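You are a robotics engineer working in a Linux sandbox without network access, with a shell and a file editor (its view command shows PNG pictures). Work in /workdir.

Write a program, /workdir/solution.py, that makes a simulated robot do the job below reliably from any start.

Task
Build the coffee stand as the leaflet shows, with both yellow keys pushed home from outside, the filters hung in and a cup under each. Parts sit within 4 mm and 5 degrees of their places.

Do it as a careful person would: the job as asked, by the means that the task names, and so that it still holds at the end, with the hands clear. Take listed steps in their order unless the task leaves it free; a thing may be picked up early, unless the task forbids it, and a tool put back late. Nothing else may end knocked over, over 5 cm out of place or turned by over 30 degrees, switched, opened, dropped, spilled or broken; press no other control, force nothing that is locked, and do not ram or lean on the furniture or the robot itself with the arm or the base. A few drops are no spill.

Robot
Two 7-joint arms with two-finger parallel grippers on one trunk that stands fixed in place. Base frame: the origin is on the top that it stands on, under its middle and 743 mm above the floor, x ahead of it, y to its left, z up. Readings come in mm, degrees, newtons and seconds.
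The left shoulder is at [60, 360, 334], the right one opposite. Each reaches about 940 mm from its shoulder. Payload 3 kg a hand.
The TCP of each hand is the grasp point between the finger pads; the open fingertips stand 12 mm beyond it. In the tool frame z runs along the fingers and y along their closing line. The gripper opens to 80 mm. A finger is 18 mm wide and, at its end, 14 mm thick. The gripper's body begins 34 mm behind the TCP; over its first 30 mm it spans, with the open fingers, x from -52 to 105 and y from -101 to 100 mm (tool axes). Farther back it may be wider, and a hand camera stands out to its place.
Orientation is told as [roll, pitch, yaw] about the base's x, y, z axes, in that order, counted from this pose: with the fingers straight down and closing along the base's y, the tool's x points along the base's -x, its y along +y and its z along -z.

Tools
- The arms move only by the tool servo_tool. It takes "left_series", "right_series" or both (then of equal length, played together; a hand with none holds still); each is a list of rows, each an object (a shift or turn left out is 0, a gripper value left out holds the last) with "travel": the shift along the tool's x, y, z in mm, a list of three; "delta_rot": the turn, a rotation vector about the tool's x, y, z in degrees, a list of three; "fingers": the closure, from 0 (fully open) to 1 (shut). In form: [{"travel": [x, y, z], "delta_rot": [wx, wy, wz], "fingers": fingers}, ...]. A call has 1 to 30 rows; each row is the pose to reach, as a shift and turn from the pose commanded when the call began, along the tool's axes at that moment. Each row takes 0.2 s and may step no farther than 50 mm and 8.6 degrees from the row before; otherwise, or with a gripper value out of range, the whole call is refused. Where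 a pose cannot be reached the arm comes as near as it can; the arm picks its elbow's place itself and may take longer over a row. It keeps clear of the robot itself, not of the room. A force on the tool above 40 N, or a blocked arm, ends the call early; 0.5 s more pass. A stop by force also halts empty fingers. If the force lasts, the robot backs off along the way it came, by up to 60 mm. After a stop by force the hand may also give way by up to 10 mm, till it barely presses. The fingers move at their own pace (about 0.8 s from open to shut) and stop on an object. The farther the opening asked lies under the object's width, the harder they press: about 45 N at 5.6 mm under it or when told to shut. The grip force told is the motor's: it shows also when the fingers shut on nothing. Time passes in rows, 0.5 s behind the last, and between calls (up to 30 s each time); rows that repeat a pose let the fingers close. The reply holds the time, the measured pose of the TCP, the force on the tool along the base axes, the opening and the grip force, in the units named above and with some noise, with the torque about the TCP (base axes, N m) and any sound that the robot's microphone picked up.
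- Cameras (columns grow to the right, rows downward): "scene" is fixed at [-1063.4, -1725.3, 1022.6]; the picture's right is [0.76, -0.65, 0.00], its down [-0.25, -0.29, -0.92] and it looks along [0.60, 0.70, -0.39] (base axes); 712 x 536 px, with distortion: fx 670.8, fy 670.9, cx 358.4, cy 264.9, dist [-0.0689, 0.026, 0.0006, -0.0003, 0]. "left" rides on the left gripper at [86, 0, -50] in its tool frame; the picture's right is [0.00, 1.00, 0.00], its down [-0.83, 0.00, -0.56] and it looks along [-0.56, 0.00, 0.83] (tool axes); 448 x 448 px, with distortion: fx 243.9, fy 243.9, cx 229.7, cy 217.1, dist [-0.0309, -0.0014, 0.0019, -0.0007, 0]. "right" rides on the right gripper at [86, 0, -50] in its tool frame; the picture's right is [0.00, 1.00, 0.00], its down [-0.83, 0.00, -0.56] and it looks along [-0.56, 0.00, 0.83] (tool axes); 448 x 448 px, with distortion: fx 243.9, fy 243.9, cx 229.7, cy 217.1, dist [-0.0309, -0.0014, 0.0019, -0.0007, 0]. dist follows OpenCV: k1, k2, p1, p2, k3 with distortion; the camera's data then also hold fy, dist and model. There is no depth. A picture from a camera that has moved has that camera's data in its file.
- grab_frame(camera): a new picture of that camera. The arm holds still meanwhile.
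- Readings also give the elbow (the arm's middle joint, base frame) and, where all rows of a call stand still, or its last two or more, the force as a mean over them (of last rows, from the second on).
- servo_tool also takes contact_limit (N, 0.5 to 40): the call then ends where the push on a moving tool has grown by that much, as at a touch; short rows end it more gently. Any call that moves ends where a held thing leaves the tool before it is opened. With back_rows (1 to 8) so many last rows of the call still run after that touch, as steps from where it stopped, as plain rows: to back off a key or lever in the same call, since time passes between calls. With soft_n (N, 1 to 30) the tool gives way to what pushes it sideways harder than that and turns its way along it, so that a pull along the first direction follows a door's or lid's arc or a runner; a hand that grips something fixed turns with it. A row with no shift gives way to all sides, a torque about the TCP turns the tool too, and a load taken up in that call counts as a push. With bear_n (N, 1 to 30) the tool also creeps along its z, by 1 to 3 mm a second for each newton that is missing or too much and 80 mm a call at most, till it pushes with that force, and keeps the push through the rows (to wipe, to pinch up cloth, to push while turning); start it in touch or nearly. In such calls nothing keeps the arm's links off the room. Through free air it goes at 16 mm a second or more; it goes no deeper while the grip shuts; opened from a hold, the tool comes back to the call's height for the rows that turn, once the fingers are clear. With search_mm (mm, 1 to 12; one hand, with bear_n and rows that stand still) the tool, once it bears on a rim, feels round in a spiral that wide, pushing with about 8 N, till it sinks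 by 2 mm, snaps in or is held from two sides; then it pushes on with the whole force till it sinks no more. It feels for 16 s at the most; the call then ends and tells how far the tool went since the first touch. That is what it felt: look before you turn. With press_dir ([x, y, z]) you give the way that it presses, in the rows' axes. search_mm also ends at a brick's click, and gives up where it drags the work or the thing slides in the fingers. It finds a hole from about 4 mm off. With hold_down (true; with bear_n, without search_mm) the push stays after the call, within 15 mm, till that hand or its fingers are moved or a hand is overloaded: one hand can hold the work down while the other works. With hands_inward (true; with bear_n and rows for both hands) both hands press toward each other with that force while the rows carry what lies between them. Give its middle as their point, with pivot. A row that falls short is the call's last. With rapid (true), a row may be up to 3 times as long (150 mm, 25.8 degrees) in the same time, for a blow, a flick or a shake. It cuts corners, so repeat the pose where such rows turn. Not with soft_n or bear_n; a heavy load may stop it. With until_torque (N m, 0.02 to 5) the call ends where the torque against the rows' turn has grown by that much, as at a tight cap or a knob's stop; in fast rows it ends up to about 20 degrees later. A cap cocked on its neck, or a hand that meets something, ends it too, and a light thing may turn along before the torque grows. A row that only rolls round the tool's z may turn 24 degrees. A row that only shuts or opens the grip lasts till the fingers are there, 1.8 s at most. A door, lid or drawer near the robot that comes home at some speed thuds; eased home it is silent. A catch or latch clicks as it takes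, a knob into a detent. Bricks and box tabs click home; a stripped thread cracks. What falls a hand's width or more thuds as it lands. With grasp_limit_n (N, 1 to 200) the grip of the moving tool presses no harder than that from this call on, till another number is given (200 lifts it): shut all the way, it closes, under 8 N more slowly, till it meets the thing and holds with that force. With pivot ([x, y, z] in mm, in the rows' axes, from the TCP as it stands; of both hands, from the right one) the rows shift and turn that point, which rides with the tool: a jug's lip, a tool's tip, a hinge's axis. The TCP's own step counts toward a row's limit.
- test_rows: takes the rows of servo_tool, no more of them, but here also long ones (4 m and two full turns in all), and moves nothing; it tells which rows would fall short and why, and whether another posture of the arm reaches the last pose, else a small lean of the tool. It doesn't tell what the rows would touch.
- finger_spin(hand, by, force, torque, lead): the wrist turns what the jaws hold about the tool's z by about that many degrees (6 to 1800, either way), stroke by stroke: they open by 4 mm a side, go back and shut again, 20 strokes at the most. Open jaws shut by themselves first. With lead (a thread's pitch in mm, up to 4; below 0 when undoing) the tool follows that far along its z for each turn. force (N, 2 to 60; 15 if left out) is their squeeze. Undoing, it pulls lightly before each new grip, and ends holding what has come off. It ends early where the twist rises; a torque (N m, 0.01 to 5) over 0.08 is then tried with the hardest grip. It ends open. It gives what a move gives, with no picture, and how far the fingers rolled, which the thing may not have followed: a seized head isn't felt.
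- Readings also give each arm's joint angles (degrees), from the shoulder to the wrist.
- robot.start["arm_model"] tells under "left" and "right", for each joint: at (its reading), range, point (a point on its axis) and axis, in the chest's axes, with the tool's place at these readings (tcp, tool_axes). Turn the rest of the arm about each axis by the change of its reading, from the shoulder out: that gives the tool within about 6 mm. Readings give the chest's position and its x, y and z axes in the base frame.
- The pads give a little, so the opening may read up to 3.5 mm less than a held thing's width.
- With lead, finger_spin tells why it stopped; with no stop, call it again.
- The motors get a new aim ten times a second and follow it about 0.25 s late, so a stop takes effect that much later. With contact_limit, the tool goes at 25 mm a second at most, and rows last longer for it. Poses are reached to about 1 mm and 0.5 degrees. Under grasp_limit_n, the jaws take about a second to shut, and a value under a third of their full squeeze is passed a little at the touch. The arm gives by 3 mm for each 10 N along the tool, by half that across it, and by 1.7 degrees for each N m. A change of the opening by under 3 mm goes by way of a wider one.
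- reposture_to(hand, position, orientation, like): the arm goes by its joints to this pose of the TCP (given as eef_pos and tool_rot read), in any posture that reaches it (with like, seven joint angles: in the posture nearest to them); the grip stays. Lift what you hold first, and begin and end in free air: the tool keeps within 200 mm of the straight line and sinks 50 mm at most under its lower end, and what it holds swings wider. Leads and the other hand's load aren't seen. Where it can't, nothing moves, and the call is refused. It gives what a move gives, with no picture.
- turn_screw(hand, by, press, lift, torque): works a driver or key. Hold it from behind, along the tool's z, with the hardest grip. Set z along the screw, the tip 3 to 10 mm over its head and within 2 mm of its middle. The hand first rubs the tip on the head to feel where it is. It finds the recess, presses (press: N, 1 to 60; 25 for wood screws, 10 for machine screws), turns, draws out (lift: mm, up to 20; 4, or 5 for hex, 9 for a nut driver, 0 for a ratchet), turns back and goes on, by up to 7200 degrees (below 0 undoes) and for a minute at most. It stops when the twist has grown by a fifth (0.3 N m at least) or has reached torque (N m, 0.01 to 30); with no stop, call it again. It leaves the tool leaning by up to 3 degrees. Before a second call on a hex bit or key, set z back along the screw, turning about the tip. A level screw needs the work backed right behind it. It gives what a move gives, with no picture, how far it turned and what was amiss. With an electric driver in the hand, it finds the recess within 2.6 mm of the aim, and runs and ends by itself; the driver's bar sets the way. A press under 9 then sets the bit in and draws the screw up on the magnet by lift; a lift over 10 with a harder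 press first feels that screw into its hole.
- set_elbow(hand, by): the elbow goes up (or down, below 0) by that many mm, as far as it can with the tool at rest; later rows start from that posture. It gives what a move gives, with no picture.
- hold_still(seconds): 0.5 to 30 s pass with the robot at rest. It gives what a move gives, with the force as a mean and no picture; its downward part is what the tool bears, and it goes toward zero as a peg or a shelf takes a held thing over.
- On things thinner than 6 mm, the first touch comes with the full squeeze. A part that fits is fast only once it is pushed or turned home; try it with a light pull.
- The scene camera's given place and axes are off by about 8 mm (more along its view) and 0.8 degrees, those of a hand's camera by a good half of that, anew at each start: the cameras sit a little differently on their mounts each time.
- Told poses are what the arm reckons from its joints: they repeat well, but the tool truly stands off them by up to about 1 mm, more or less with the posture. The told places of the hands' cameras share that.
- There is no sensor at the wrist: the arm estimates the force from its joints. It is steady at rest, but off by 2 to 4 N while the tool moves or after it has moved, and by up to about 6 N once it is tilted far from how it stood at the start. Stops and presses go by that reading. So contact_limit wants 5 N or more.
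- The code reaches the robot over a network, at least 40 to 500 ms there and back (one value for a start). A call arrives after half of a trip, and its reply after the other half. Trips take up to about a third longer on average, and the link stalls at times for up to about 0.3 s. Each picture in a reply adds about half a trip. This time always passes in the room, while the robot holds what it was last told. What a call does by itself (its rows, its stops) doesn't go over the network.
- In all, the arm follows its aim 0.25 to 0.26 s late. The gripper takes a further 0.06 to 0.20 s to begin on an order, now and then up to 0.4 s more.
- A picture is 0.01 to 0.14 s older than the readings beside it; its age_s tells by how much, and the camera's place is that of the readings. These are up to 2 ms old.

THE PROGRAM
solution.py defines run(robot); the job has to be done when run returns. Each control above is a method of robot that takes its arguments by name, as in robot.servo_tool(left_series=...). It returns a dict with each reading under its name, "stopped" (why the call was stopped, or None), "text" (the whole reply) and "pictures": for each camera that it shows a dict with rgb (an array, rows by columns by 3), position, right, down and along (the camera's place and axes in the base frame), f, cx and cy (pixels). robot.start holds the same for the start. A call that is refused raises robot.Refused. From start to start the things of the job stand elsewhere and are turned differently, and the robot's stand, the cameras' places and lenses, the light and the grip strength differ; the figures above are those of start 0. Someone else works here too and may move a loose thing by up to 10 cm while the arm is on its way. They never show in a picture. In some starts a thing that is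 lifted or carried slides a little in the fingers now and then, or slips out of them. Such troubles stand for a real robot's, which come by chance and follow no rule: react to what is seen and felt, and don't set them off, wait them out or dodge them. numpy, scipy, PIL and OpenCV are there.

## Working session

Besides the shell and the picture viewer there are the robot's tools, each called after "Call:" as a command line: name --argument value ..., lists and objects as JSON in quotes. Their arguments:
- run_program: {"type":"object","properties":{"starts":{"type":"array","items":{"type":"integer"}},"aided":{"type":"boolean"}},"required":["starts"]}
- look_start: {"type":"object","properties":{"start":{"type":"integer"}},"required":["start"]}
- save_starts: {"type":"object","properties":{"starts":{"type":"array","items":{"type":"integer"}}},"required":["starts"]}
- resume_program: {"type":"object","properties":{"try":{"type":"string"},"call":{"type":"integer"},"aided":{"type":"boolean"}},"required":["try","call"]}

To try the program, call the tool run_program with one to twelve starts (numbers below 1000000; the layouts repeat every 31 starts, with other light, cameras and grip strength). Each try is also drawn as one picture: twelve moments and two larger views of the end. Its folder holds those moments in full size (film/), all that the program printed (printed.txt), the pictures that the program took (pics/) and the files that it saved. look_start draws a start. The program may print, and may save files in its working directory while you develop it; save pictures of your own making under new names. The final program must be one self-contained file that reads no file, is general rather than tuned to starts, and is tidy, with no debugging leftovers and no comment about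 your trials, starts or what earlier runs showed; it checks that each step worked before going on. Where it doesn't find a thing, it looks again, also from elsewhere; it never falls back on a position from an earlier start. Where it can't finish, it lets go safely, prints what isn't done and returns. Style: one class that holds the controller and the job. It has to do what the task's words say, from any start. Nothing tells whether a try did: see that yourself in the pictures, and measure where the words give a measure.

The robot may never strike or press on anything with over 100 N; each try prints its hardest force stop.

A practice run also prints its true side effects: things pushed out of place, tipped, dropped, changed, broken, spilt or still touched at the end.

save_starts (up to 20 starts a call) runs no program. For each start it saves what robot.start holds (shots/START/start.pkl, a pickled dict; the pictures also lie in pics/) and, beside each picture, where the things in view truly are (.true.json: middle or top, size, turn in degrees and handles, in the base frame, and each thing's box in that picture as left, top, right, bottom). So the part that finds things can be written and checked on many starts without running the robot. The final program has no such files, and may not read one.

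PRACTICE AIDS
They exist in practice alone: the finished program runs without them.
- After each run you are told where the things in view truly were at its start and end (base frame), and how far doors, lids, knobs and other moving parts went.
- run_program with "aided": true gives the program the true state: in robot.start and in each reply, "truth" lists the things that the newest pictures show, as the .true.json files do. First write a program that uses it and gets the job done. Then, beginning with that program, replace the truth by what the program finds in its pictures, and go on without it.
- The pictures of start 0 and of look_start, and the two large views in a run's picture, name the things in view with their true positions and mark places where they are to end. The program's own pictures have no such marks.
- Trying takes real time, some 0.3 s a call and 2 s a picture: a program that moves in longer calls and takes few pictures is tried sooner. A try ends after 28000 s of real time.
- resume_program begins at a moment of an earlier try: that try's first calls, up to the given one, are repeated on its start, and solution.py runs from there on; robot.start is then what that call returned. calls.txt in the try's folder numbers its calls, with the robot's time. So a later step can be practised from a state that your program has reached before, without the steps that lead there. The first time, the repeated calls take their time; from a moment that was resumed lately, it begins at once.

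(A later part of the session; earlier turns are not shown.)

Call:
save_starts --starts '[20,21,22,23,24,25,26,27,28,29,30,31,32,33]'

```text
shots/20: start.pkl, pics/000_scene.true.json, pics/000_right.true.json, pics/000_left.true.json
shots/21: start.pkl, pics/000_scene.true.json, pics/000_right.true.json, pics/000_left.true.json
shots/22: start.pkl, pics/000_scene.true.json, pics/000_right.true.json, pics/000_left.true.json
shots/23: start.pkl, pics/000_scene.true.json, pics/000_right.true.json, pics/000_left.true.json
shots/24: start.pkl, pics/000_scene.true.json, pics/000_right.true.json, pics/000_left.true.json
shots/25: start.pkl, pics/000_scene.true.json, pics/000_right.true.json, pics/000_left.true.json
shots/26: start.pkl, pics/000_scene.true.json, pics/000_right.true.json, pics/000_left.true.json
shots/27: start.pkl, pics/000_scene.true.json, pics/000_right.true.json, pics/000_left.true.json
shots/28: start.pkl, pics/000_scene.true.json, pics/000_right.true.json, pics/000_left.true.json
shots/29: start.pkl, pics/000_scene.true.json, pics/000_right.true.json, pics/000_left.true.json
shots/30: start.pkl, pics/000_scene.true.json, pics/000_right.true.json, pics/000_left.true.json
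shots/31: start.pkl, pics/000_scene.true.json, pics/000_right.true.json, pics/000_left.true.json
shots/32: start.pkl, pics/000_scene.true.json, pics/000_right.true.json, pics/000_left.true.json
shots/33: start.pkl, pics/000_scene.true.json, pics/000_right.true.json, pics/000_left.true.json
```

```bash
cd /workdir && cat > tab.py <<'E'
import json,glob,sys,pickle
ab={'cloth filter':'F','coffee stand base':'B','enamel cup':'C','filter board':'D','filter drying rack':'R','leaflet':'L','painted upright':'U','tenon key':'K'}
for s in map(int,sys.argv[1:]):
    seen={}
    for f in glob.glob(f'shots/{s}/pics/*.true.json'):
        for t in json.load(open(f))['things']:
            seen[(t['name'],tuple(t['centre']))]=t
    print(s,' '.join('%s(%d,%d%s|%d%s)'%(ab.get(t['name'],t['name']),*t['centre'][:2],(',%d'%t['centre'][2] if t['name']=='cloth filter' else ''),t['yaw'],(' t%d'%t['tilt'] if t['name']=='cloth filter' else '')) for k,t in sorted(seen.items())))
E
python3 tab.py 20 21 22 23 24 25 26 27 28 29 30 31 32 33
cat > mont.py <<'E'
import sys,cv2,numpy as np
def mont(files,out,cols,scale=1.0,labels=None):
    ims=[cv2.imread(f) if isinstance(f,str) else f for f in files]
    ims=[cv2.resize(i,None,fx=scale,fy=scale,interpolation=cv2.INTER_AREA if scale<1 else cv2.INTER_CUBIC) for i in ims]
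    h=max(i.shape[0] for i in ims);w=max(i.shape[1] for i in ims)
    rows=(len(ims)+cols-1)//cols
    M=np.zeros((rows*h,cols*w,3),np.uint8)
    for k,i in enumerate(ims):
        if labels: cv2.putText(i,str(labels[k]),(4,16),0,0.5,(0,255,255),1)
        M[k//cols*h:k//cols*h+i.shape[0],k%cols*w:k%cols*w+i.shape[1]]=i
    cv2.imwrite(out,M)
if __name__=='__main__':
    mont(sys.argv[4:],sys.argv[1],int(sys.argv[2]),float(sys.argv[3]),[f.split('/')[-1][:-4] for f in sys.argv[4:]])
E
mkdir -p v; python3 -c "
from mont import *
S=[2,4,7,10,12,13,14,16,18]
mont([f'shots/{s}/pics/000_scene.png' for s in S],'v/m.png',3,0.8,S)"
```

```text
20 F(361,-581,17|-24 t63) F(425,-358,17|170 t72) B(266,-183|-90) C(417,-126|10) C(442,-230|-73) D(372,57|1) R(319,-506|-89) L(641,-179|-90) U(221,168|-6) U(321,-396|1) K(161,-430|7) K(514,-48|-77)
21 F(86,-635,17|151 t72) F(337,-687,17|52 t72) B(274,-193|-96) C(450,-78|94) C(454,-303|161) D(325,61|-2) R(253,-578|-101) L(637,-178|-93) U(258,-406|1) U(294,204|-2) K(422,-156|-30) K(426,-406|82)
22 F(164,-643,54|132 t8) F(398,-399,27|-34 t87) B(225,-187|-85) C(384,-287|57) C(430,-140|-73) D(367,60|1) R(205,-557|-96) L(644,-237|-91) U(258,-419|-16) U(316,205|-27) K(474,-239|66) K(507,-117|112)
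23 F(226,-454,65|-87 t0) F(329,-447,65|-87 t0) B(228,-45|-64) C(412,-197|103) C(453,-5|95) D(321,201|-1) R(276,-419|-87) L(637,-63|-89) U(303,-294|-1) U(312,316|-5) K(444,73|31) K(503,-303|80)
24 F(214,-502,17|-52 t72) F(532,-479,17|55 t72) B(262,-108|-88) C(425,-144|-154) C(468,-3|-137) D(234,136|-172) R(351,-440|-87) L(639,-100|-90) U(270,-325|7) U(311,263|8) K(372,-7|-45) K(511,-277|76)
25 F(519,-477,17|-37 t72) B(283,-47|-93) C(436,6|98) C(440,-163|176) D(320,190|-3) R(375,-378|-96) L(639,-50|-90) U(226,-263|-3) U(242,329|-17) K(437,-233|28) K(504,15|-71)
26 F(172,-516,65|-115 t0) F(266,-560,65|-115 t0) B(225,-162|87) C(394,-91|-118) C(463,-208|-110) D(354,92|-1) R(233,-509|-115) L(645,-153|-91) U(324,-365|0) U(343,225|4) K(344,-236|-36) K(454,-5|-26)
27 F(224,-525,17|158 t72) F(420,-352,31|-166 t77) B(227,-109|-77) C(441,-236|77) C(457,-106|140) D(307,130|3) R(333,-438|-93) L(644,-107|-90) U(259,281|18) U(342,-328|25) K(381,-136|95) K(469,-18|48)
28 F(468,-522,17|17 t72) B(258,-46|-90) C(460,-25|-57) C(463,97|-69) D(232,204|2) R(300,-418|-97) L(639,-50|-90) U(242,353|-15) U(317,-310|10) K(375,7|-78) K(435,-230|-132)
29 F(144,-579,62|147 t9) F(324,-546,65|-85 t0) B(288,-183|-92) C(421,-113|-96) C(423,-222|107) D(358,48|1) R(269,-518|-85) L(639,-200|-90) U(273,-395|-5) U(285,204|-23) K(443,-498|-101) K(498,-128|33)
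30 F(140,-589,65|-103 t0) F(242,-613,65|-103 t0) B(223,-202|-95) C(451,-332|-117) C(480,-131|32) D(307,37|0) L(639,-200|-90) U(262,-411|-4) U(274,208|5) K(364,-118|142) K(441,-461|144)
31 F(188,-346,70|-156 t84) F(400,-533,17|35 t72) B(163,-92|89) C(349,-215|21) D(333,151|-1) L(633,-120|-88) U(209,260|7) U(253,-325|-7) K(440,263|-163) K(478,-212|-173)
32 F(46,-688,17|147 t72) F(291,-680,17|-6 t72) B(219,-206|-85) C(395,-267|170) C(404,-76|-68) D(343,45|1) R(189,-563|-92) L(639,-200|-90) U(344,199|-2) U(384,-429|10) K(364,-208|0) K(494,-105|-172)
33 F(130,-556,17|-109 t72) F(483,-593,17|78 t72) B(237,-203|-84) C(417,-174|-6) C(458,-331|101) D(270,63|-1) R(313,-567|-93) L(633,-254|-89) U(225,209|17) U(324,-457|-3) K(426,-87|-80) K(490,-78|-76)
```

View /workdir/v/m.png

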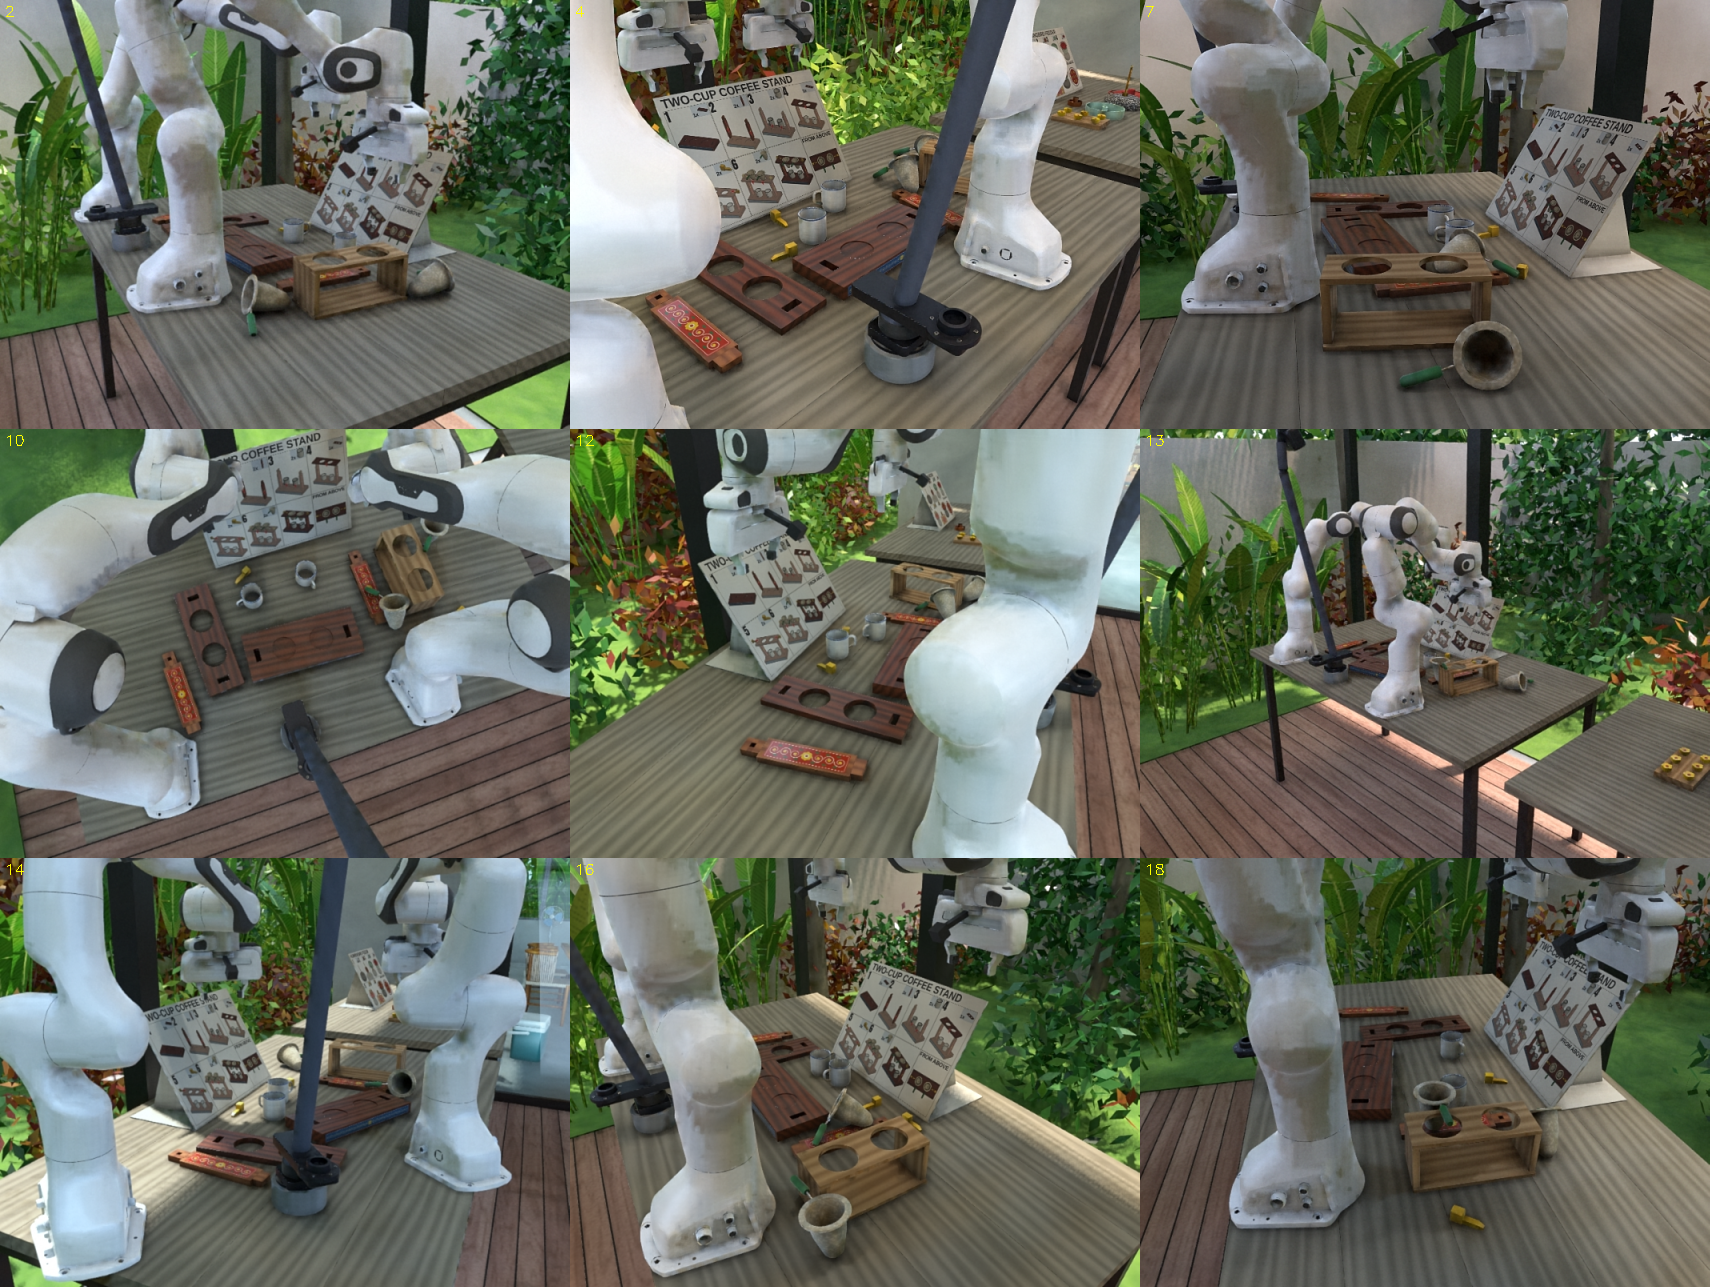

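```bash
cd /workdir && cat > lib0.py <<'E'
import numpy as np, pickle, time, os
from scipy.spatial.transform import Rotation as Rot
R0=np.diag([-1.,1.,-1.])
def rpy(r,p,y): return Rot.from_euler('xyz',[r,p,y],degrees=True).as_matrix()@R0
class X:
    def __init__(s,robot):
        s.r=robot; s.st=robot.start; s.shots=[]
    def pose(s,h): return np.array(s.st[h+'_eef_pos'],float), rpy(*s.st[h+'_tool_rot'])
    def rows(s,h,p,R,step=45,ast=8,f=None):
        p0,Ra=s.pose(h); d=Ra.T@(np.array(p,float)-p0); w=Rot.from_matrix(Ra.T@R).as_rotvec(degrees=True)
        n=int(max(1,np.ceil(np.linalg.norm(d)/step),np.ceil(np.linalg.norm(w)/ast)))
        rows=[dict(travel=(d*k/n).tolist(),delta_rot=(w*k/n).tolist()) for k in range(1,n+1)]
        if f is not None:
            for r in rows: r['fingers']=f
        return rows
    def go(s,h,p,R,f=None,step=45,ast=8,**kw):
        rows=s.rows(h,p,R,step,ast,f)
        t=time.time()
        s.st=s.r.servo_tool(**{h+'_series':rows[:30]},**kw)
        q,Q=s.pose(h)
        print(h,'n',len(rows),'err',np.round(q-p,1),round(np.degrees(Rot.from_matrix(Q.T@R).magnitude()),2),s.st['stopped'],s.st[h+'_contact_force'],s.st[h+'_opening'],s.st[h+'_joint angles'],'t',s.st['t'],'pics',list(s.st.get('pictures',{})),round(time.time()-t,1))
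        if len(rows)>30 and not s.st['stopped']: s.go(h,p,R,f,step,ast,**kw)
    def snap(s,h):
        r=s.r.grab_frame(camera=h)
        s.shots.append(dict(cam=h,pic=r['pictures'][h],st={k:v for k,v in s.st.items() if k not in('pictures',)},truth=r.get('truth')))
        return r
    def look(s,h,target,dist,R):
        al=R@np.array([-0.5625,0,0.8268]); c=np.array(target,float)-al*dist
        s.go(h,c-R@np.array([86,0,-50.]),R); return s.snap(h)
    def save(s): pickle.dump(s.shots,open('shots.pkl','wb'))
E
cat lib0.py > solution.py; cat >> solution.py <<'E'
def run(robot):
    x=X(robot)
    print(os.getcwd(), os.path.exists('/workdir/lib0.py'), [a for a in dir(robot) if not a.startswith('_')])
    x.go('right',[380,-560,400],rpy(0,0,0))
    x.go('left',[450,-63,400],rpy(0,0,0))
    print(x.st['text'])
    r=x.look('left',[600,-200,130],300,rpy(0,-22,0))
    print(r.keys(), r['text'])
    for y in (-60,-150,-250,-340):
        x.look('left',[620,y,170],170,rpy(0,-22,0))
    for y in (-340,-250,-150,-60):
        x.look('left',[565,y,75],170,rpy(0,-18,0))
    x.go('left',[400,-100,350],rpy(0,0,0))
    x.look('left',[219,-206,30],270,rpy(0,30,0))
    x.look('left',[343,45,14],270,rpy(0,30,0))
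    x.look('left',[344,199,14],220,rpy(0,30,0))
    x.save()
E
```

```text
(no output)
```

Call:
run_program --starts '[1]' --aided true

```text
start 1: the program ran to its end; ended at 25 s after 27 calls; force stops 0; side effects: none; picture: runs/004_start1/film.png
truly, at the start (base frame, mm): coffee stand base middle [219.0, -206.0, 15.0], turned -85.0 degrees; filter board middle [343.0, 45.0, 7.0], turned 1.0 degrees; painted upright middle [344.0, 199.0, 7.0], turned -2.0 degrees; tenon key middle [494.0, -105.0, 11.0], turned -172.0 degrees; enamel cup middle [404.0, -76.0, 29.0], turned -68.0 degrees; cloth filter middle [46.0, -688.0, 17.0], turned 147.0 degrees; painted upright middle [384.0, -429.0, 7.0], turned 10.0 degrees; tenon key middle [364.0, -208.0, 11.0], turned 0.0 degrees; enamel cup middle [395.0, -267.0, 29.0], turned 170.0 degrees; cloth filter middle [291.0, -680.0, 17.0], turned -6.0 degrees; leaflet middle [639.0, -200.0, 133.0], turned -90.0 degrees; filter drying rack middle [189.0, -563.0, 50.0], turned -92.0 degrees
truly, at the end (base frame, mm): coffee stand base middle [219.0, -206.0, 15.0], turned -85.0 degrees; filter board middle [343.0, 45.0, 7.0], turned 1.0 degrees; painted upright middle [344.0, 199.0, 7.0], turned -2.0 degrees; tenon key middle [494.0, -105.0, 11.0], turned -172.0 degrees; enamel cup middle [404.0, -76.0, 29.0], turned -68.0 degrees; cloth filter middle [46.0, -688.0, 17.0], turned 147.0 degrees; painted upright middle [384.0, -429.0, 7.0], turned 10.0 degrees; tenon key middle [364.0, -208.0, 11.0], turned 0.0 degrees; enamel cup middle [395.0, -267.0, 29.0], turned 170.0 degrees; cloth filter middle [291.0, -680.0, 17.0], turned -6.0 degrees; filter drying rack middle [189.0, -563.0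, 50.0], turned -92.0 degrees
0.0 [40.5, 2.5, 7.0, 105.3, -0.4, 72.1, 47.7] t 2.6 pics [] 1.7
t: 2.6
left_eef_pos: [449.8, -63.3, 400.5]
left_tool_rot: [0.0, -0.1, 0.1]
left_contact_force: [0.2, -1.1, -1.7]
left_ft_torque: [0.13, -0.04, 0.03]
left_opening: 80.0
left_finger_force: 0.0
left_joint angles: [40.5, 2.5, 7.0, 105.3, -0.4, 72.1, 47.7]
left_elbow: [125.9, 290.0, 645.9]
right_eef_pos: [379.8, -559.8, 400.3]
right_tool_rot: [0.0, 0.0, 0.0]
right_contact_force: [-0.5, 1.7, 0.2]
right_ft_torque: [-0.26, 0.06, 0.03]
right_opening: 80.0
right_finger_force: 0.2
right_joint angles: [-30.0, -32.8, -1.7, 140.3, -1.0, 72.5, -31.1]
right_elbow: [-30.1, -310.9, 644.0]
left joints allow a turn about the tool's z of: [250.0, -70.0]
chest position: [-0.1, -0.0, 333.9]
chest axes: [[1.0, 0.0001, 0.0], [-0.0001, 1.0, 0.0], [0.0, 0.0, 1.0]]
left n 5 err [ 0.   0.7 -0.6] 0.27 None [0.0, 0.6, 0.5] 80.0 [51.5, 20.7, 8.1, 101.7, -28.5, 49.7, 75.7] t 4.2 pics [] 1.9
dict_keys(['stopped', 'text', 'taken', 'truth', 'pictures']) taken
left n 5 err [-0.7 -0.8 -0.1] 0.36 None [-1.3, 0.0, -0.5] 80.0 [37.9, 18.4, 3.2, 111.4, -26.3, 35.8, 60.2] t 6.1 pics [] 2.8
left n 2 err [ 0.2  1.1 -0.3] 0.69 None [-0.3, -0.1, 0.1] 80.0 [43.6, 29.0, 4.2, 94.4, -26.8, 44.6, 64.8] t 7.3 pics [] 1.8
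left n 3 err [-0.6 -0.3  0.4] 0.32 None [-0.1, -0.2, -0.5] 80.0 [49.4, 45.0, 5.3, 67.6, -25.2, 56.5, 64.9] t 8.8 pics [] 2.4
left n 2 err [-0.2 30.9 -0.4] 0.51 None [0.3, -0.2, 0.5] 80.0 [54.9, 69.2, 4.7, 24.8, -23.1, 74.2, 59.7] t 10.4 pics [] 2.3
left n 3 err [-1.6  1.2  0.1] 0.32 None [-0.7, -0.9, 0.0] 80.0 [59.7, 75.2, -0.6, 25.7, -16.2, 70.3, 63.9] t 12.0 pics [] 2.8
left n 2 err [ 0.3 -1.6 -0.2] 0.41 None [0.9, -0.9, -2.3] 80.0 [56.2, 45.9, -1.9, 78.9, -18.2, 45.9, 66.6] t 13.7 pics [] 3.1
left n 3 err [1.2 0.9 1.1] 0.19 None [-1.5, -2.0, 1.0] 80.0 [52.5, 32.1, -3.8, 103.0, -20.6, 35.0, 65.2] t 15.3 pics [] 2.7
left n 2 err [-1.1 -0.6  1.1] 0.22 None [1.0, -0.8, 0.5] 80.0 [48.6, 22.7, -5.9, 119.2, -22.8, 26.7, 62.6] t 16.5 pics [] 1.7
left n 6 err [ 1.5 -0.9 -1.4] 0.52 None [0.7, -0.8, -1.4] 80.0 [48.6, 3.8, 5.0, 111.2, -0.4, 65.1, 54.3] t 18.6 pics [] 3.3
left n 6 err [-0.9  0.2  0.9] 0.3 None [0.8, -3.0, -1.7] 80.0 [51.7, 23.9, 14.0, 104.8, 23.1, 67.3, 53.2] t 20.6 pics [] 3.9
left n 7 err [ 0.6  0.3 -0.7] 0.28 None [0.3, -2.9, -1.7] 80.0 [34.2, 6.9, 4.0, 129.8, 19.1, 68.6, 27.2] t 23.1 pics [] 3.4
left n 4 err [-0.3 -0.3 -0.3] 0.32 None [0.5, -3.7, -0.2] 80.0 [25.4, 2.6, -3.3, 144.4, 12.5, 62.0, 13.4] t 24.9 pics [] 3.3
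```

```bash
cd /workdir && ls runs/004_start1 runs/004_start1/pics; head -3 runs/004_start1/printed.txt; python3 -c "
import pickle,cv2,numpy as np
from mont import *
S=pickle.load(open('runs/004_start1/shots.pkl','rb'))
ims=[np.ascontiguousarray(s['pic']['rgb'][::-1,::-1,::-1]) for s in S]
mont(ims[1:5]+ims[8:4:-1],'v/m.png',4,1.1)
mont(ims[9:],'v/m2.png',3,1.4)
print(S[-1]['truth'])
"
```

```text
runs/004_start1:
calls.txt
film
film.png
pics
printed.txt
shots.pkl
solution.py

runs/004_start1/pics:
000_left.json
000_left.png
000_right.json
000_right.png
000_scene.json
000_scene.png
004_left.json
004_left.png
007_left.json
007_left.png
009_left.json
009_left.png
011_left.json
011_left.png
013_left.json
013_left.png
016_left.json
016_left.png
018_left.json
018_left.png
020_left.json
020_left.png
022_left.json
022_left.png
026_left.json
026_left.png
028_left.json
028_left.png
031_left.json
031_left.png
/workdir/runs/004_start1 True ['Refused', 'start']
right n 3 err [-0.4  0.1  0.7] 0.14 None [0.7, 1.1, 0.6] 80.0 [-30.0, -32.9, -1.8, 140.3, -0.9, 72.5, -31.2] t 1.2 pics [] 1.4
left n 3 err [-0.2 -0.3  0.5] 0.14 None [0.2, -1.1, -1.7] 80.0 [40.5, 2.5, 7.0, 105.3, -0.4, 72.1, 47.7] t 2.6 pics [] 1.7
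[{'name': 'coffee stand base', 'centre': [219.0, -206.0, 15.0], 'size': [310.0, 130.0, 30.0], 'yaw': -85.0, 'tilt': 0, 'foot_top_z': [0.0, 30.0]}, {'name': 'filter board', 'centre': [343.0, 45.0, 7.0], 'size': [310.0, 100.0, 14.0], 'yaw': 1.0, 'tilt': 0, 'foot_top_z': [0.0, 14.0]}, {'name': 'painted upright', 'centre': [344.0, 199.0, 7.0], 'size': [14.0, 50.0, 228.0], 'yaw': -2.0, 'tilt': 90, 'foot_top_z': [0.0, 14.0]}, {'name': 'tenon key', 'centre': [494.0, -105.0, 11.0], 'size': [54.0, 16.0, 22.0], 'yaw': -172.0, 'tilt': 0, 'foot_top_z': [0.0, 22.0]}, {'name': 'enamel cup', 'centre': [404.0, -76.0, 29.0], 'size': [79.0, 56.0, 58.0], 'yaw': -68.0, 'tilt': 0, 'foot_top_z': [0.0, 58.0]}, {'name': 'cloth filter', 'centre': [46.0, -688.0, 17.0], 'size': [146.0, 82.0, 100.0], 'yaw': 147.0, 'tilt': 72, 'foot_top_z': [-60.0, 93.0]}, {'name': 'painted upright', 'centre': [384.0, -429.0, 7.0], 'size': [14.0, 50.0, 228.0], 'yaw': 10.0, 'tilt': 90, 'foot_top_z': [0.0, 14.0]}, {'name': 'tenon key', 'centre': [364.0, -208.0, 11.0], 'size': [54.0, 16.0, 22.0], 'yaw': 0.0, 'tilt': 0, 'foot_top_z': [0.0, 22.0]}, {'name': 'enamel cup', 'centre': [395.0, -267.0, 29.0], 'size': [79.0, 56.0, 58.0], 'yaw': 170.0, 'tilt': 0, 'foot_top_z': [0.0, 58.0]}, {'name': 'cloth filter', 'centre': [291.0, -680.0, 17.0], 'size': [146.0, 82.0, 100.0], 'yaw': -6.0, 'tilt': 72, 'foot_top_z': [-60.0, 93.0]}, {'name': 'filter drying rack', 'centre': [189.0, -563.0, 50.0], 'size': [100.0, 220.0, 100.0], 'yaw': -92.0, 'tilt': 0, 'foot_top_z': [0.0, 100.0]}]
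```

View /workdir/v/m.png

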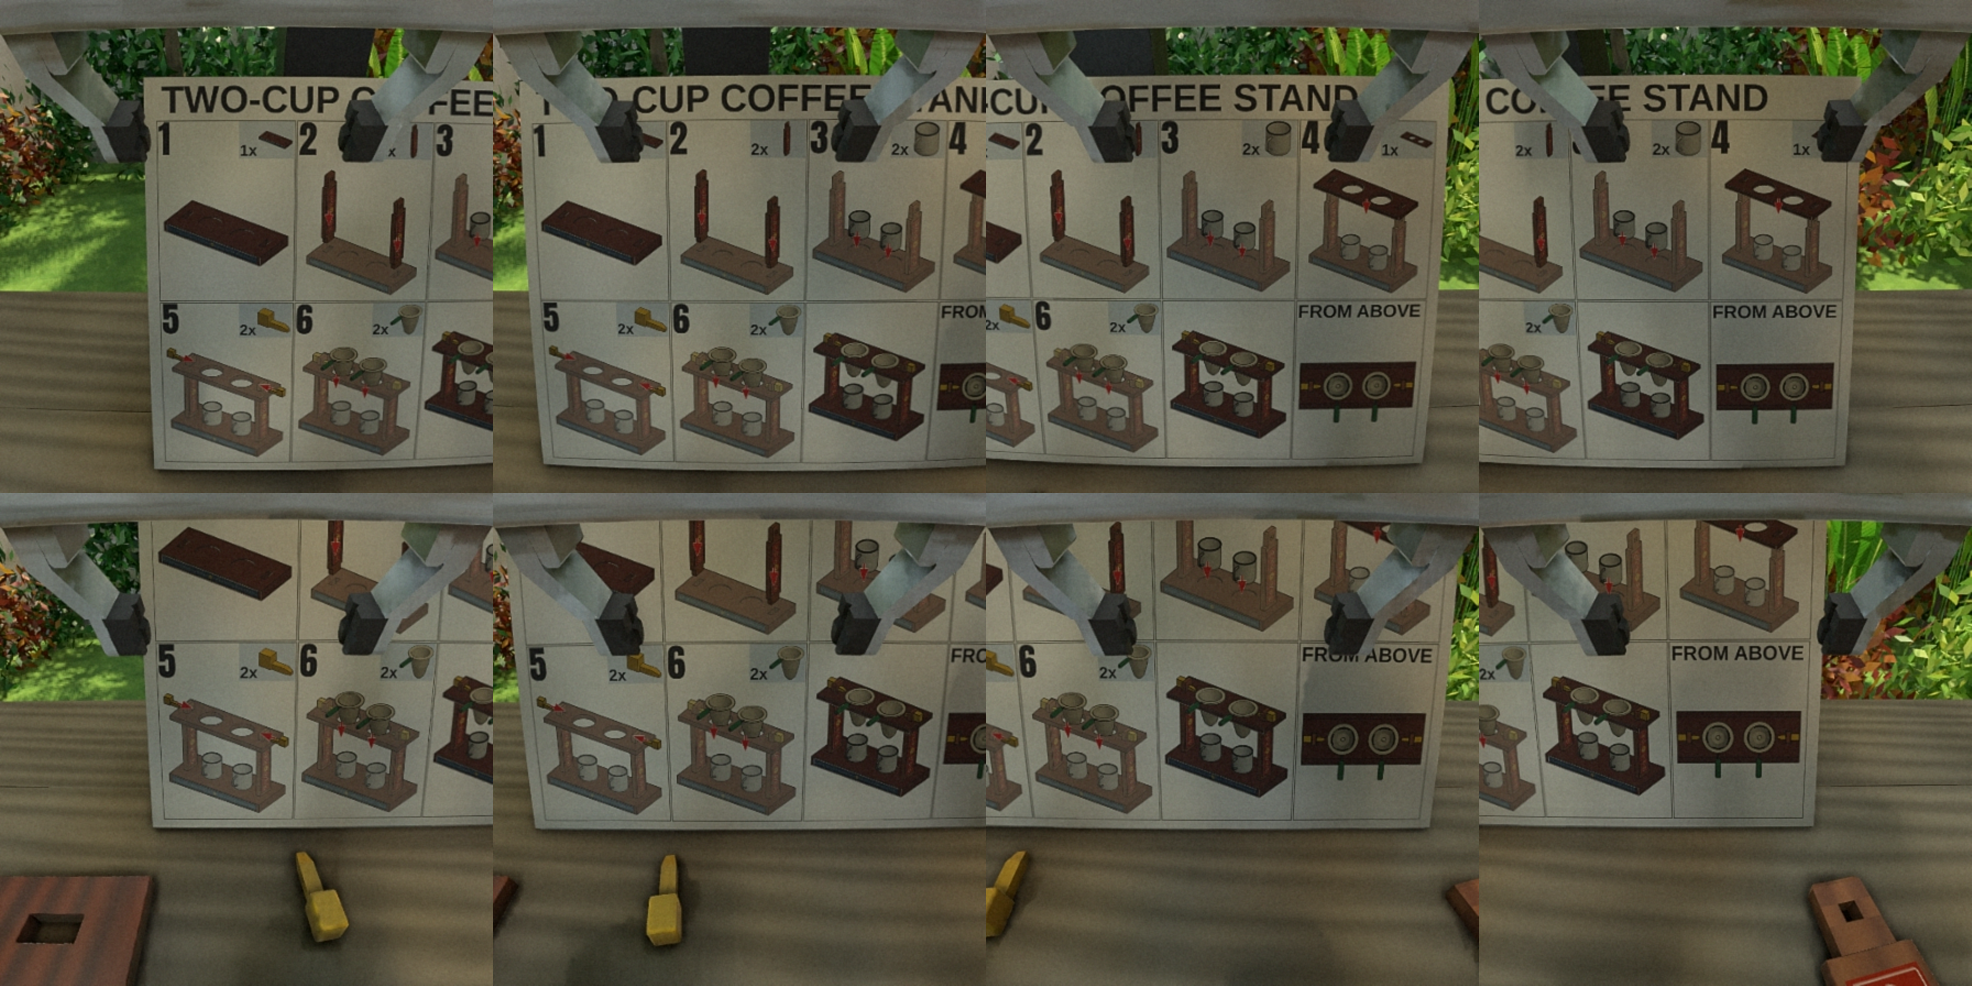

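View /workdir/v/m2.png

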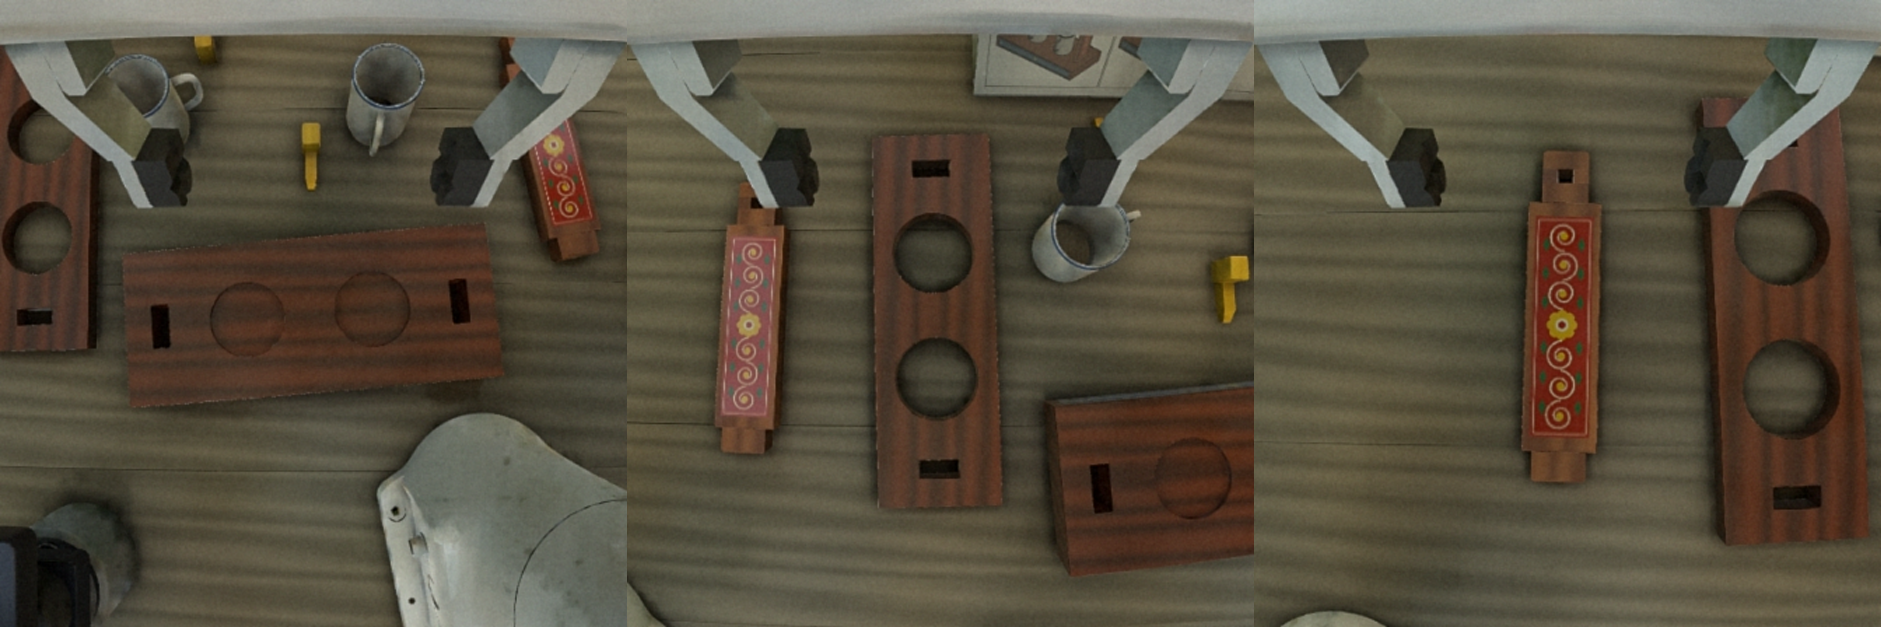

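```bash
cd /workdir && python3 -c "
import pickle,numpy as np,glob
from lib0 import *
for s in range(0,34,2):
    d=pickle.load(open(f'shots/{s}/start.pkl','rb'))
    o=[]
    for h in('left','right'):
        p=d['pictures'][h]; R=rpy(*d[h+'_tool_rot'])
        o.append(np.round(R.T@(p['position']-d[h+'_eef_pos']),1).tolist()+np.round(R.T@p['along'],3).tolist()+[p['f'],p['cx'],p['cy'],float(p['dist'][0])])
    print(s,*o)
" | head -8
python3 -c "
from mont import *
S=range(0,16)
mont([cv2.imread(f'shots/{s}/pics/000_left.png')[260:] for s in S],'v/m.png',4,0.8,list(S))"
cat > geo.py <<'E'
import numpy as np, cv2
def K(p): return np.array([[p['f'],0,p['cx']],[0,p['fy'],p['cy']],[0,0,1.]])
def Rc(p): return np.stack([p['right'],p['down'],p['along']],1)
def ray(p,uv):
    n=cv2.undistortPoints(np.array(uv,float).reshape(-1,1,2),K(p),p['dist']).reshape(-1,2)
    return np.c_[n,np.ones(len(n))]@Rc(p).T
def proj(p,X):
    c=(np.array(X,float).reshape(-1,3)-p['position'])@Rc(p)
    return cv2.projectPoints(c,np.zeros(3),np.zeros(3),K(p),p['dist'])[0].reshape(-1,2)
def plane(p,uv,z):
    d=ray(p,uv); return p['position']+d*((z-p['position'][2])/d[:,2])[:,None]
def tri(ps,uvs):
    A=np.zeros((3,3));b=np.zeros(3)
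    for p,uv in zip(ps,uvs):
        d=ray(p,uv)[0];d/=np.linalg.norm(d);M=np.eye(3)-np.outer(d,d);A+=M;b+=M@p['position']
    return np.linalg.solve(A,b)
E
python3 -c "
import pickle
from geo import *
S=pickle.load(open('runs/004_start1/shots.pkl','rb'))
def uv(x,y,col,row): return (447-(x-col*493)/1.1,447-(y-row*493)/1.1)
P=[s['pic'] for s in S]
print(tri([P[1],P[2],P[8],P[7]],[uv(155,469,0,0),uv(546,463,1,0),uv(153,827,0,1),uv(535,828,1,1)]))
print(tri([P[1],P[2]],[uv(144,78,0,0),uv(527,76,1,0)]))
print(tri([P[3],P[4],P[6],P[5]],[uv(1423,462,2,0),uv(1845,464,3,0),uv(1430,827,2,1),uv(1813,825,3,1)]))
"
```

```text
0 [86.1, 0.2, -50.3, -0.562, 0.0, 0.827, 243.9, 229.7, 217.1, -0.0309] [86.9, -1.1, -51.2, -0.562, 0.0, 0.827, 243.9, 229.7, 217.1, -0.0309]
2 [85.8, -0.1, -50.1, -0.562, -0.0, 0.827, 243.9, 229.7, 217.1, -0.0309] [86.8, 1.0, -50.8, -0.563, -0.001, 0.826, 243.9, 229.7, 217.1, -0.0309]
4 [86.2, -0.2, -50.1, -0.562, 0.0, 0.827, 243.9, 229.7, 217.1, -0.0309] [85.4, 0.6, -50.7, -0.561, -0.0, 0.828, 243.9, 229.7, 217.1, -0.0309]
6 [86.3, 0.6, -50.2, -0.561, -0.001, 0.828, 243.9, 229.7, 217.1, -0.0309] [85.9, -1.1, -51.0, -0.561, -0.001, 0.828, 243.9, 229.7, 217.1, -0.0309]
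8 [86.0, -0.3, -49.9, -0.562, 0.002, 0.827, 243.9, 229.7, 217.1, -0.0309] [86.7, 1.0, -51.1, -0.562, 0.002, 0.827, 243.9, 229.7, 217.1, -0.0309]
10 [85.9, 0.5, -50.4, -0.563, -0.001, 0.826, 243.9, 229.7, 217.1, -0.0309] [86.7, -0.7, -51.0, -0.563, -0.001, 0.827, 243.9, 229.7, 217.1, -0.0309]
12 [86.2, 0.2, -50.3, -0.561, 0.002, 0.828, 243.9, 229.7, 217.1, -0.0309] [86.4, -0.7, -50.9, -0.56, 0.001, 0.828, 243.9, 229.7, 217.1, -0.0309]
14 [86.4, 0.3, -50.1, -0.563, 0.0, 0.827, 243.9, 229.7, 217.1, -0.0309] [86.6, -1.0, -50.9, -0.562, 0.002, 0.827, 243.9, 229.7, 217.1, -0.0309]
[560.92336153   7.94364234  -2.78802226]
[727.10760073  13.11558    263.36950813]
[ 560.14892336 -414.5875514    -0.62559316]
```

View /workdir/v/m.png

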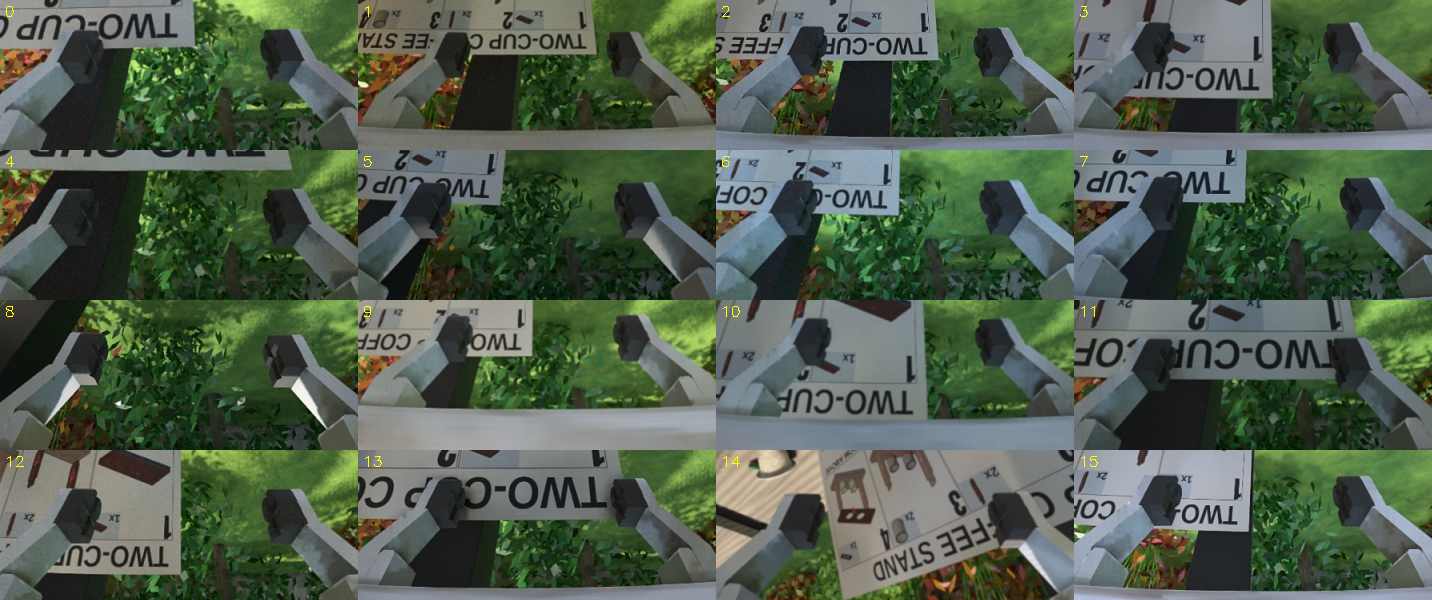

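```bash
cd /workdir && cat lib0.py > solution.py; cat >> solution.py <<'E'
def run(robot):
    x=X(robot)
    x.go('left',[400,200,400],rpy(0,0,0))
    x.go('right',[400,-400,400],rpy(0,0,0))
    R=rpy(0,-55,0); n=np.array([-.846,0,.534]); up=np.array([.534,0,.846])
    def panel(h,y,s):
        c=np.array([561,y,0])+up*s+n*85
        x.go(h,c-R@np.array([86,0,-50.]),R); x.snap(h)
    x.go('right',[480,-360,330],R)
    for y,s in ((-360,75),(-255,75),(-150,75),(-50,75),(-150,190),(-255,190)):
        panel('right',y,s)
    x.go('right',[450,-300,330],rpy(0,0,0))
    # key, cup
    x.look('right',[364,-208,11],150,rpy(0,20,0))
    x.look('right',[364,-208,11],160,rpy(0,-10,90))
    x.look('right',[395,-267,40],170,rpy(0,-10,90))
    x.go('right',[400,-450,250],rpy(0,0,0))
    x.look('right',[384,-429,14],200,rpy(0,30,0))
    x.go('right',[300,-650,250],rpy(0,0,0))
    x.look('right',[300,-680,30],200,rpy(0,30,0))
    x.look('right',[300,-680,30],200,rpy(0,0,-90))
    x.look('right',[300,-680,30],200,rpy(0,-10,0))
    x.look('right',[300,-680,30],210,rpy(0,-20,90))
    x.go('right',[300,-650,280],rpy(0,0,0))
    x.look('right',[189,-563,60],300,rpy(0,30,-45))
    x.save()
E
```

```text
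(no output)
```

Call:
run_program --starts '[1]'

```text
start 1: the program ran to its end; ended at 54 s after 37 calls; force stops 0; side effects: none; picture: runs/005_start1/film.png
truly, at the start (base frame, mm): coffee stand base middle [219.0, -206.0, 15.0], turned -85.0 degrees; filter board middle [343.0, 45.0, 7.0], turned 1.0 degrees; painted upright middle [344.0, 199.0, 7.0], turned -2.0 degrees; tenon key middle [494.0, -105.0, 11.0], turned -172.0 degrees; enamel cup middle [404.0, -76.0, 29.0], turned -68.0 degrees; cloth filter middle [46.0, -688.0, 17.0], turned 147.0 degrees; painted upright middle [384.0, -429.0, 7.0], turned 10.0 degrees; tenon key middle [364.0, -208.0, 11.0], turned 0.0 degrees; enamel cup middle [395.0, -267.0, 29.0], turned 170.0 degrees; cloth filter middle [291.0, -680.0, 17.0], turned -6.0 degrees; leaflet middle [639.0, -200.0, 133.0], turned -90.0 degrees; filter drying rack middle [189.0, -563.0, 50.0], turned -92.0 degrees
truly, at the end (base frame, mm): coffee stand base middle [219.0, -206.0, 15.0], turned -85.0 degrees; filter board middle [343.0, 45.0, 7.0], turned 1.0 degrees; painted upright middle [344.0, 199.0, 7.0], turned -2.0 degrees; tenon key middle [494.0, -105.0, 11.0], turned -172.0 degrees; enamel cup middle [404.0, -76.0, 29.0], turned -68.0 degrees; cloth filter middle [46.0, -688.0, 17.0], turned 147.0 degrees; painted upright middle [384.0, -429.0, 7.0], turned 10.0 degrees; tenon key middle [364.0, -208.0, 11.0], turned 0.0 degrees; enamel cup middle [395.0, -267.0, 29.0], turned 170.0 degrees; cloth filter middle [291.0, -680.0, 17.0], turned -6.0 degrees; filter drying rack middle [189.0, -563.0, 50.0], turned -92.0 degrees
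t 6.0 pics [] 4.3
right n 6 err [-104.7    0.3  135.9] 0.27 None [1.3, 1.4, -2.7] 80.0 [1.2, -11.7, -1.1, 170.1, 0.4, -33.2, -0.6] t 8.0 pics [] 5.6
right n 5 err [-98.4 -99.2 130.8] 0.94 None [-0.5, 0.5, -2.9] 80.0 [-4.0, -10.2, 4.8, 168.9, -0.4, -32.9, 1.5] t 9.1 pics [] 2.2
right n 6 err [ -94.9 -196.1  127.4] 1.32 None [0.3, -0.1, -1.2] 80.0 [-13.7, -9.3, 15.9, 168.2, -0.1, -32.9, 3.3] t 10.4 pics [] 2.2
right n 8 err [ -85.5 -268.   116.3] 1.9 None [0.5, -0.6, -1.9] 80.0 [-53.3, -10.8, 59.4, 166.0, -1.8, -33.2, 12.3] t 11.9 pics [] 2.3
right n 5 err [ 0.4 -1.1  1.1] 0.27 None [0.9, 0.4, -3.6] 80.0 [-105.7, -32.7, 125.3, 131.6, 8.0, -20.3, 27.7] t 14.9 pics [] 5.5
right n 3 err [-0.   1.3 -1.1] 0.28 None [-0.6, -0.3, -1.5] 80.0 [-121.6, -25.9, 129.5, 137.4, -5.8, -28.1, 27.5] t 17.2 pics [] 4.5
right n 7 err [-0.3 -1.2 -0.7] 0.72 None [2.9, 0.9, 0.3] 80.0 [-31.7, -34.1, 37.0, 145.8, 22.1, 63.8, -10.1] t 20.0 pics [] 4.7
right n 7 err [-1.6  0.1  0.2] 0.53 None [0.2, -2.1, 2.3] 80.0 [-33.1, 15.6, 51.8, 149.7, -8.4, 40.4, 27.3] t 22.2 pics [] 4.0
right n 12 err [ 0.  -0.5  0.4] 0.46 None [0.5, -0.6, 0.9] 80.0 [-77.5, 14.1, 86.3, 169.1, -26.8, 9.0, -55.2] t 25.6 pics [] 6.3
right n 2 err [ 0.8  1.  -0.3] 0.32 None [-0.9, 0.7, 1.0] 80.0 [-105.3, 25.7, 100.4, 165.2, -37.9, 25.6, -58.4] t 27.6 pics [] 2.6
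right n 12 err [-0.8 -0.5 -0.3] 0.3 None [-0.4, 2.0, 0.0] 80.0 [-145.4, 43.1, 128.5, 158.0, -38.5, 58.6, 14.7] t 31.6 pics [] 6.8
right n 4 err [-0.7 -0.1 -0.3] 0.36 None [-0.5, 0.0, 2.5] 80.0 [-120.9, -19.4, 113.5, 141.2, 13.6, 62.3, -20.9] t 33.4 pics [] 4.4
right n 7 err [-0.9  0.1  0.2] 0.37 None [1.1, 1.5, 0.3] 80.0 [-160.4, 60.1, 112.8, 151.4, -56.5, 73.7, -7.6] t 36.1 pics [] 5.6
right n 4 err [-0.   0.6  0.1] 0.4 None [-1.1, -2.0, 3.3] 80.0 [-117.0, 41.0, 78.1, 132.3, -55.6, 82.8, -2.0] t 37.8 pics [] 3.0
right n 12 err [-0.6  0.   0. ] 0.35 None [-0.4, -0.8, -1.4] 80.0 [-157.2, 30.2, 97.6, 156.4, -50.4, 39.9, 74.6] t 41.0 pics [] 6.8
right n 12 err [10.4  2.7  0.5] 13.91 None [0.7, 1.6, -1.3] 80.0 [-163.7, 76.4, 89.7, 155.9, -84.2, 69.4, 5.3] t 44.4 pics [] 6.7
right n 14 err [-0.1 -0.   0.2] 0.43 None [1.0, 1.5, 1.4] 80.0 [-141.1, 82.5, 87.8, 126.2, -65.5, 89.3, -106.4] t 48.2 pics [] 7.5
right n 12 err [ 0.   1.1 -1.2] 0.55 None [1.3, -1.0, -1.0] 80.0 [-159.1, 63.8, 116.4, 149.3, -55.2, 79.7, -6.5] t 51.5 pics [] 5.8
right n 7 err [-0.  -0.4  1.3] 0.32 None [2.3, -1.4, 1.6] 80.0 [-157.9, 68.8, 114.8, 147.4, -39.6, 108.3, 39.5] t 53.5 pics [] 4.5
```

```bash
cd /workdir && python3 -c "
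import pickle,cv2,numpy as np
from mont import *
from lib0 import *
S=pickle.load(open('runs/005_start1/shots.pkl','rb'))
ims=[np.ascontiguousarray(s['pic']['rgb'][::-1,::-1,::-1]) for s in S]
mont(ims[4:],'v/m.png',4,1.1)
for s in S:
    d=s['st'];h=s['cam'];p=s['pic'];R=rpy(*d[h+'_tool_rot'])
    print(np.round(R.T@(p['position']-d[h+'_eef_pos']),1),np.round(R.T@p['along'],4),np.round(R.T@p['right'],4),p['age_s'])
"
```

```text
[ 85.5   0.7 -50.1] [-5.632e-01 -2.000e-04  8.263e-01] [-4.e-04  1.e+00 -1.e-04] 0.035
[ 85.7   0.9 -50.5] [-5.630e-01  2.000e-04  8.264e-01] [-5.e-04  1.e+00 -5.e-04] 0.023
[ 85.7   0.9 -50.1] [-0.563  -0.0009  0.8265] [-3.e-04  1.e+00  8.e-04] 0.039
[ 85.5   0.8 -50.2] [-5.627e-01  1.000e-04  8.266e-01] [-3.e-04  1.e+00 -4.e-04] 0.038
[ 85.5   0.7 -50.7] [-5.624e-01 -4.000e-04  8.268e-01] [-4.e-04  1.e+00  1.e-04] 0.04
[ 85.6   0.8 -50.6] [-5.623e-01  2.000e-04  8.268e-01] [-5.e-04  1.e+00 -6.e-04] 0.034
[ 85.9   0.6 -50.8] [-0.563   0.0013  0.8265] [-2.0e-04  1.0e+00 -1.7e-03] 0.024
[ 85.3  -0.1 -50.7] [-0.5622 -0.0009  0.827 ] [-1.9e-03  1.0e+00 -2.0e-04] 0.021
[ 85.5  -0.5 -50.7] [-0.5627 -0.0011  0.8267] [-1.0e-04  1.0e+00  1.2e-03] 0.023
[ 86.1   0.7 -51. ] [-5.633e-01 -3.000e-04  8.263e-01] [-1.e-04  1.e+00  4.e-04] 0.027
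[ 86.4   0.5 -50.9] [-0.5627  0.0021  0.8267] [ 2.0e-04  1.0e+00 -2.5e-03] 0.045
[ 86.9   0.4 -51.1] [-0.5611  0.0012  0.8278] [ 1.8e-03  1.0e+00 -2.0e-04] 0.02
[ 86.2   0.9 -50.8] [-5.628e-01  4.000e-04  8.265e-01] [-9.0e-04  1.0e+00 -1.2e-03] 0.021
[ 85.5  -0.1 -50.3] [-0.5623 -0.001   0.8269] [-6.e-04  1.e+00  8.e-04] 0.02
[ 86.3   0.5 -50.6] [-5.617e-01  5.000e-04  8.273e-01] [8.e-04 1.e+00 0.e+00] 0.029
```

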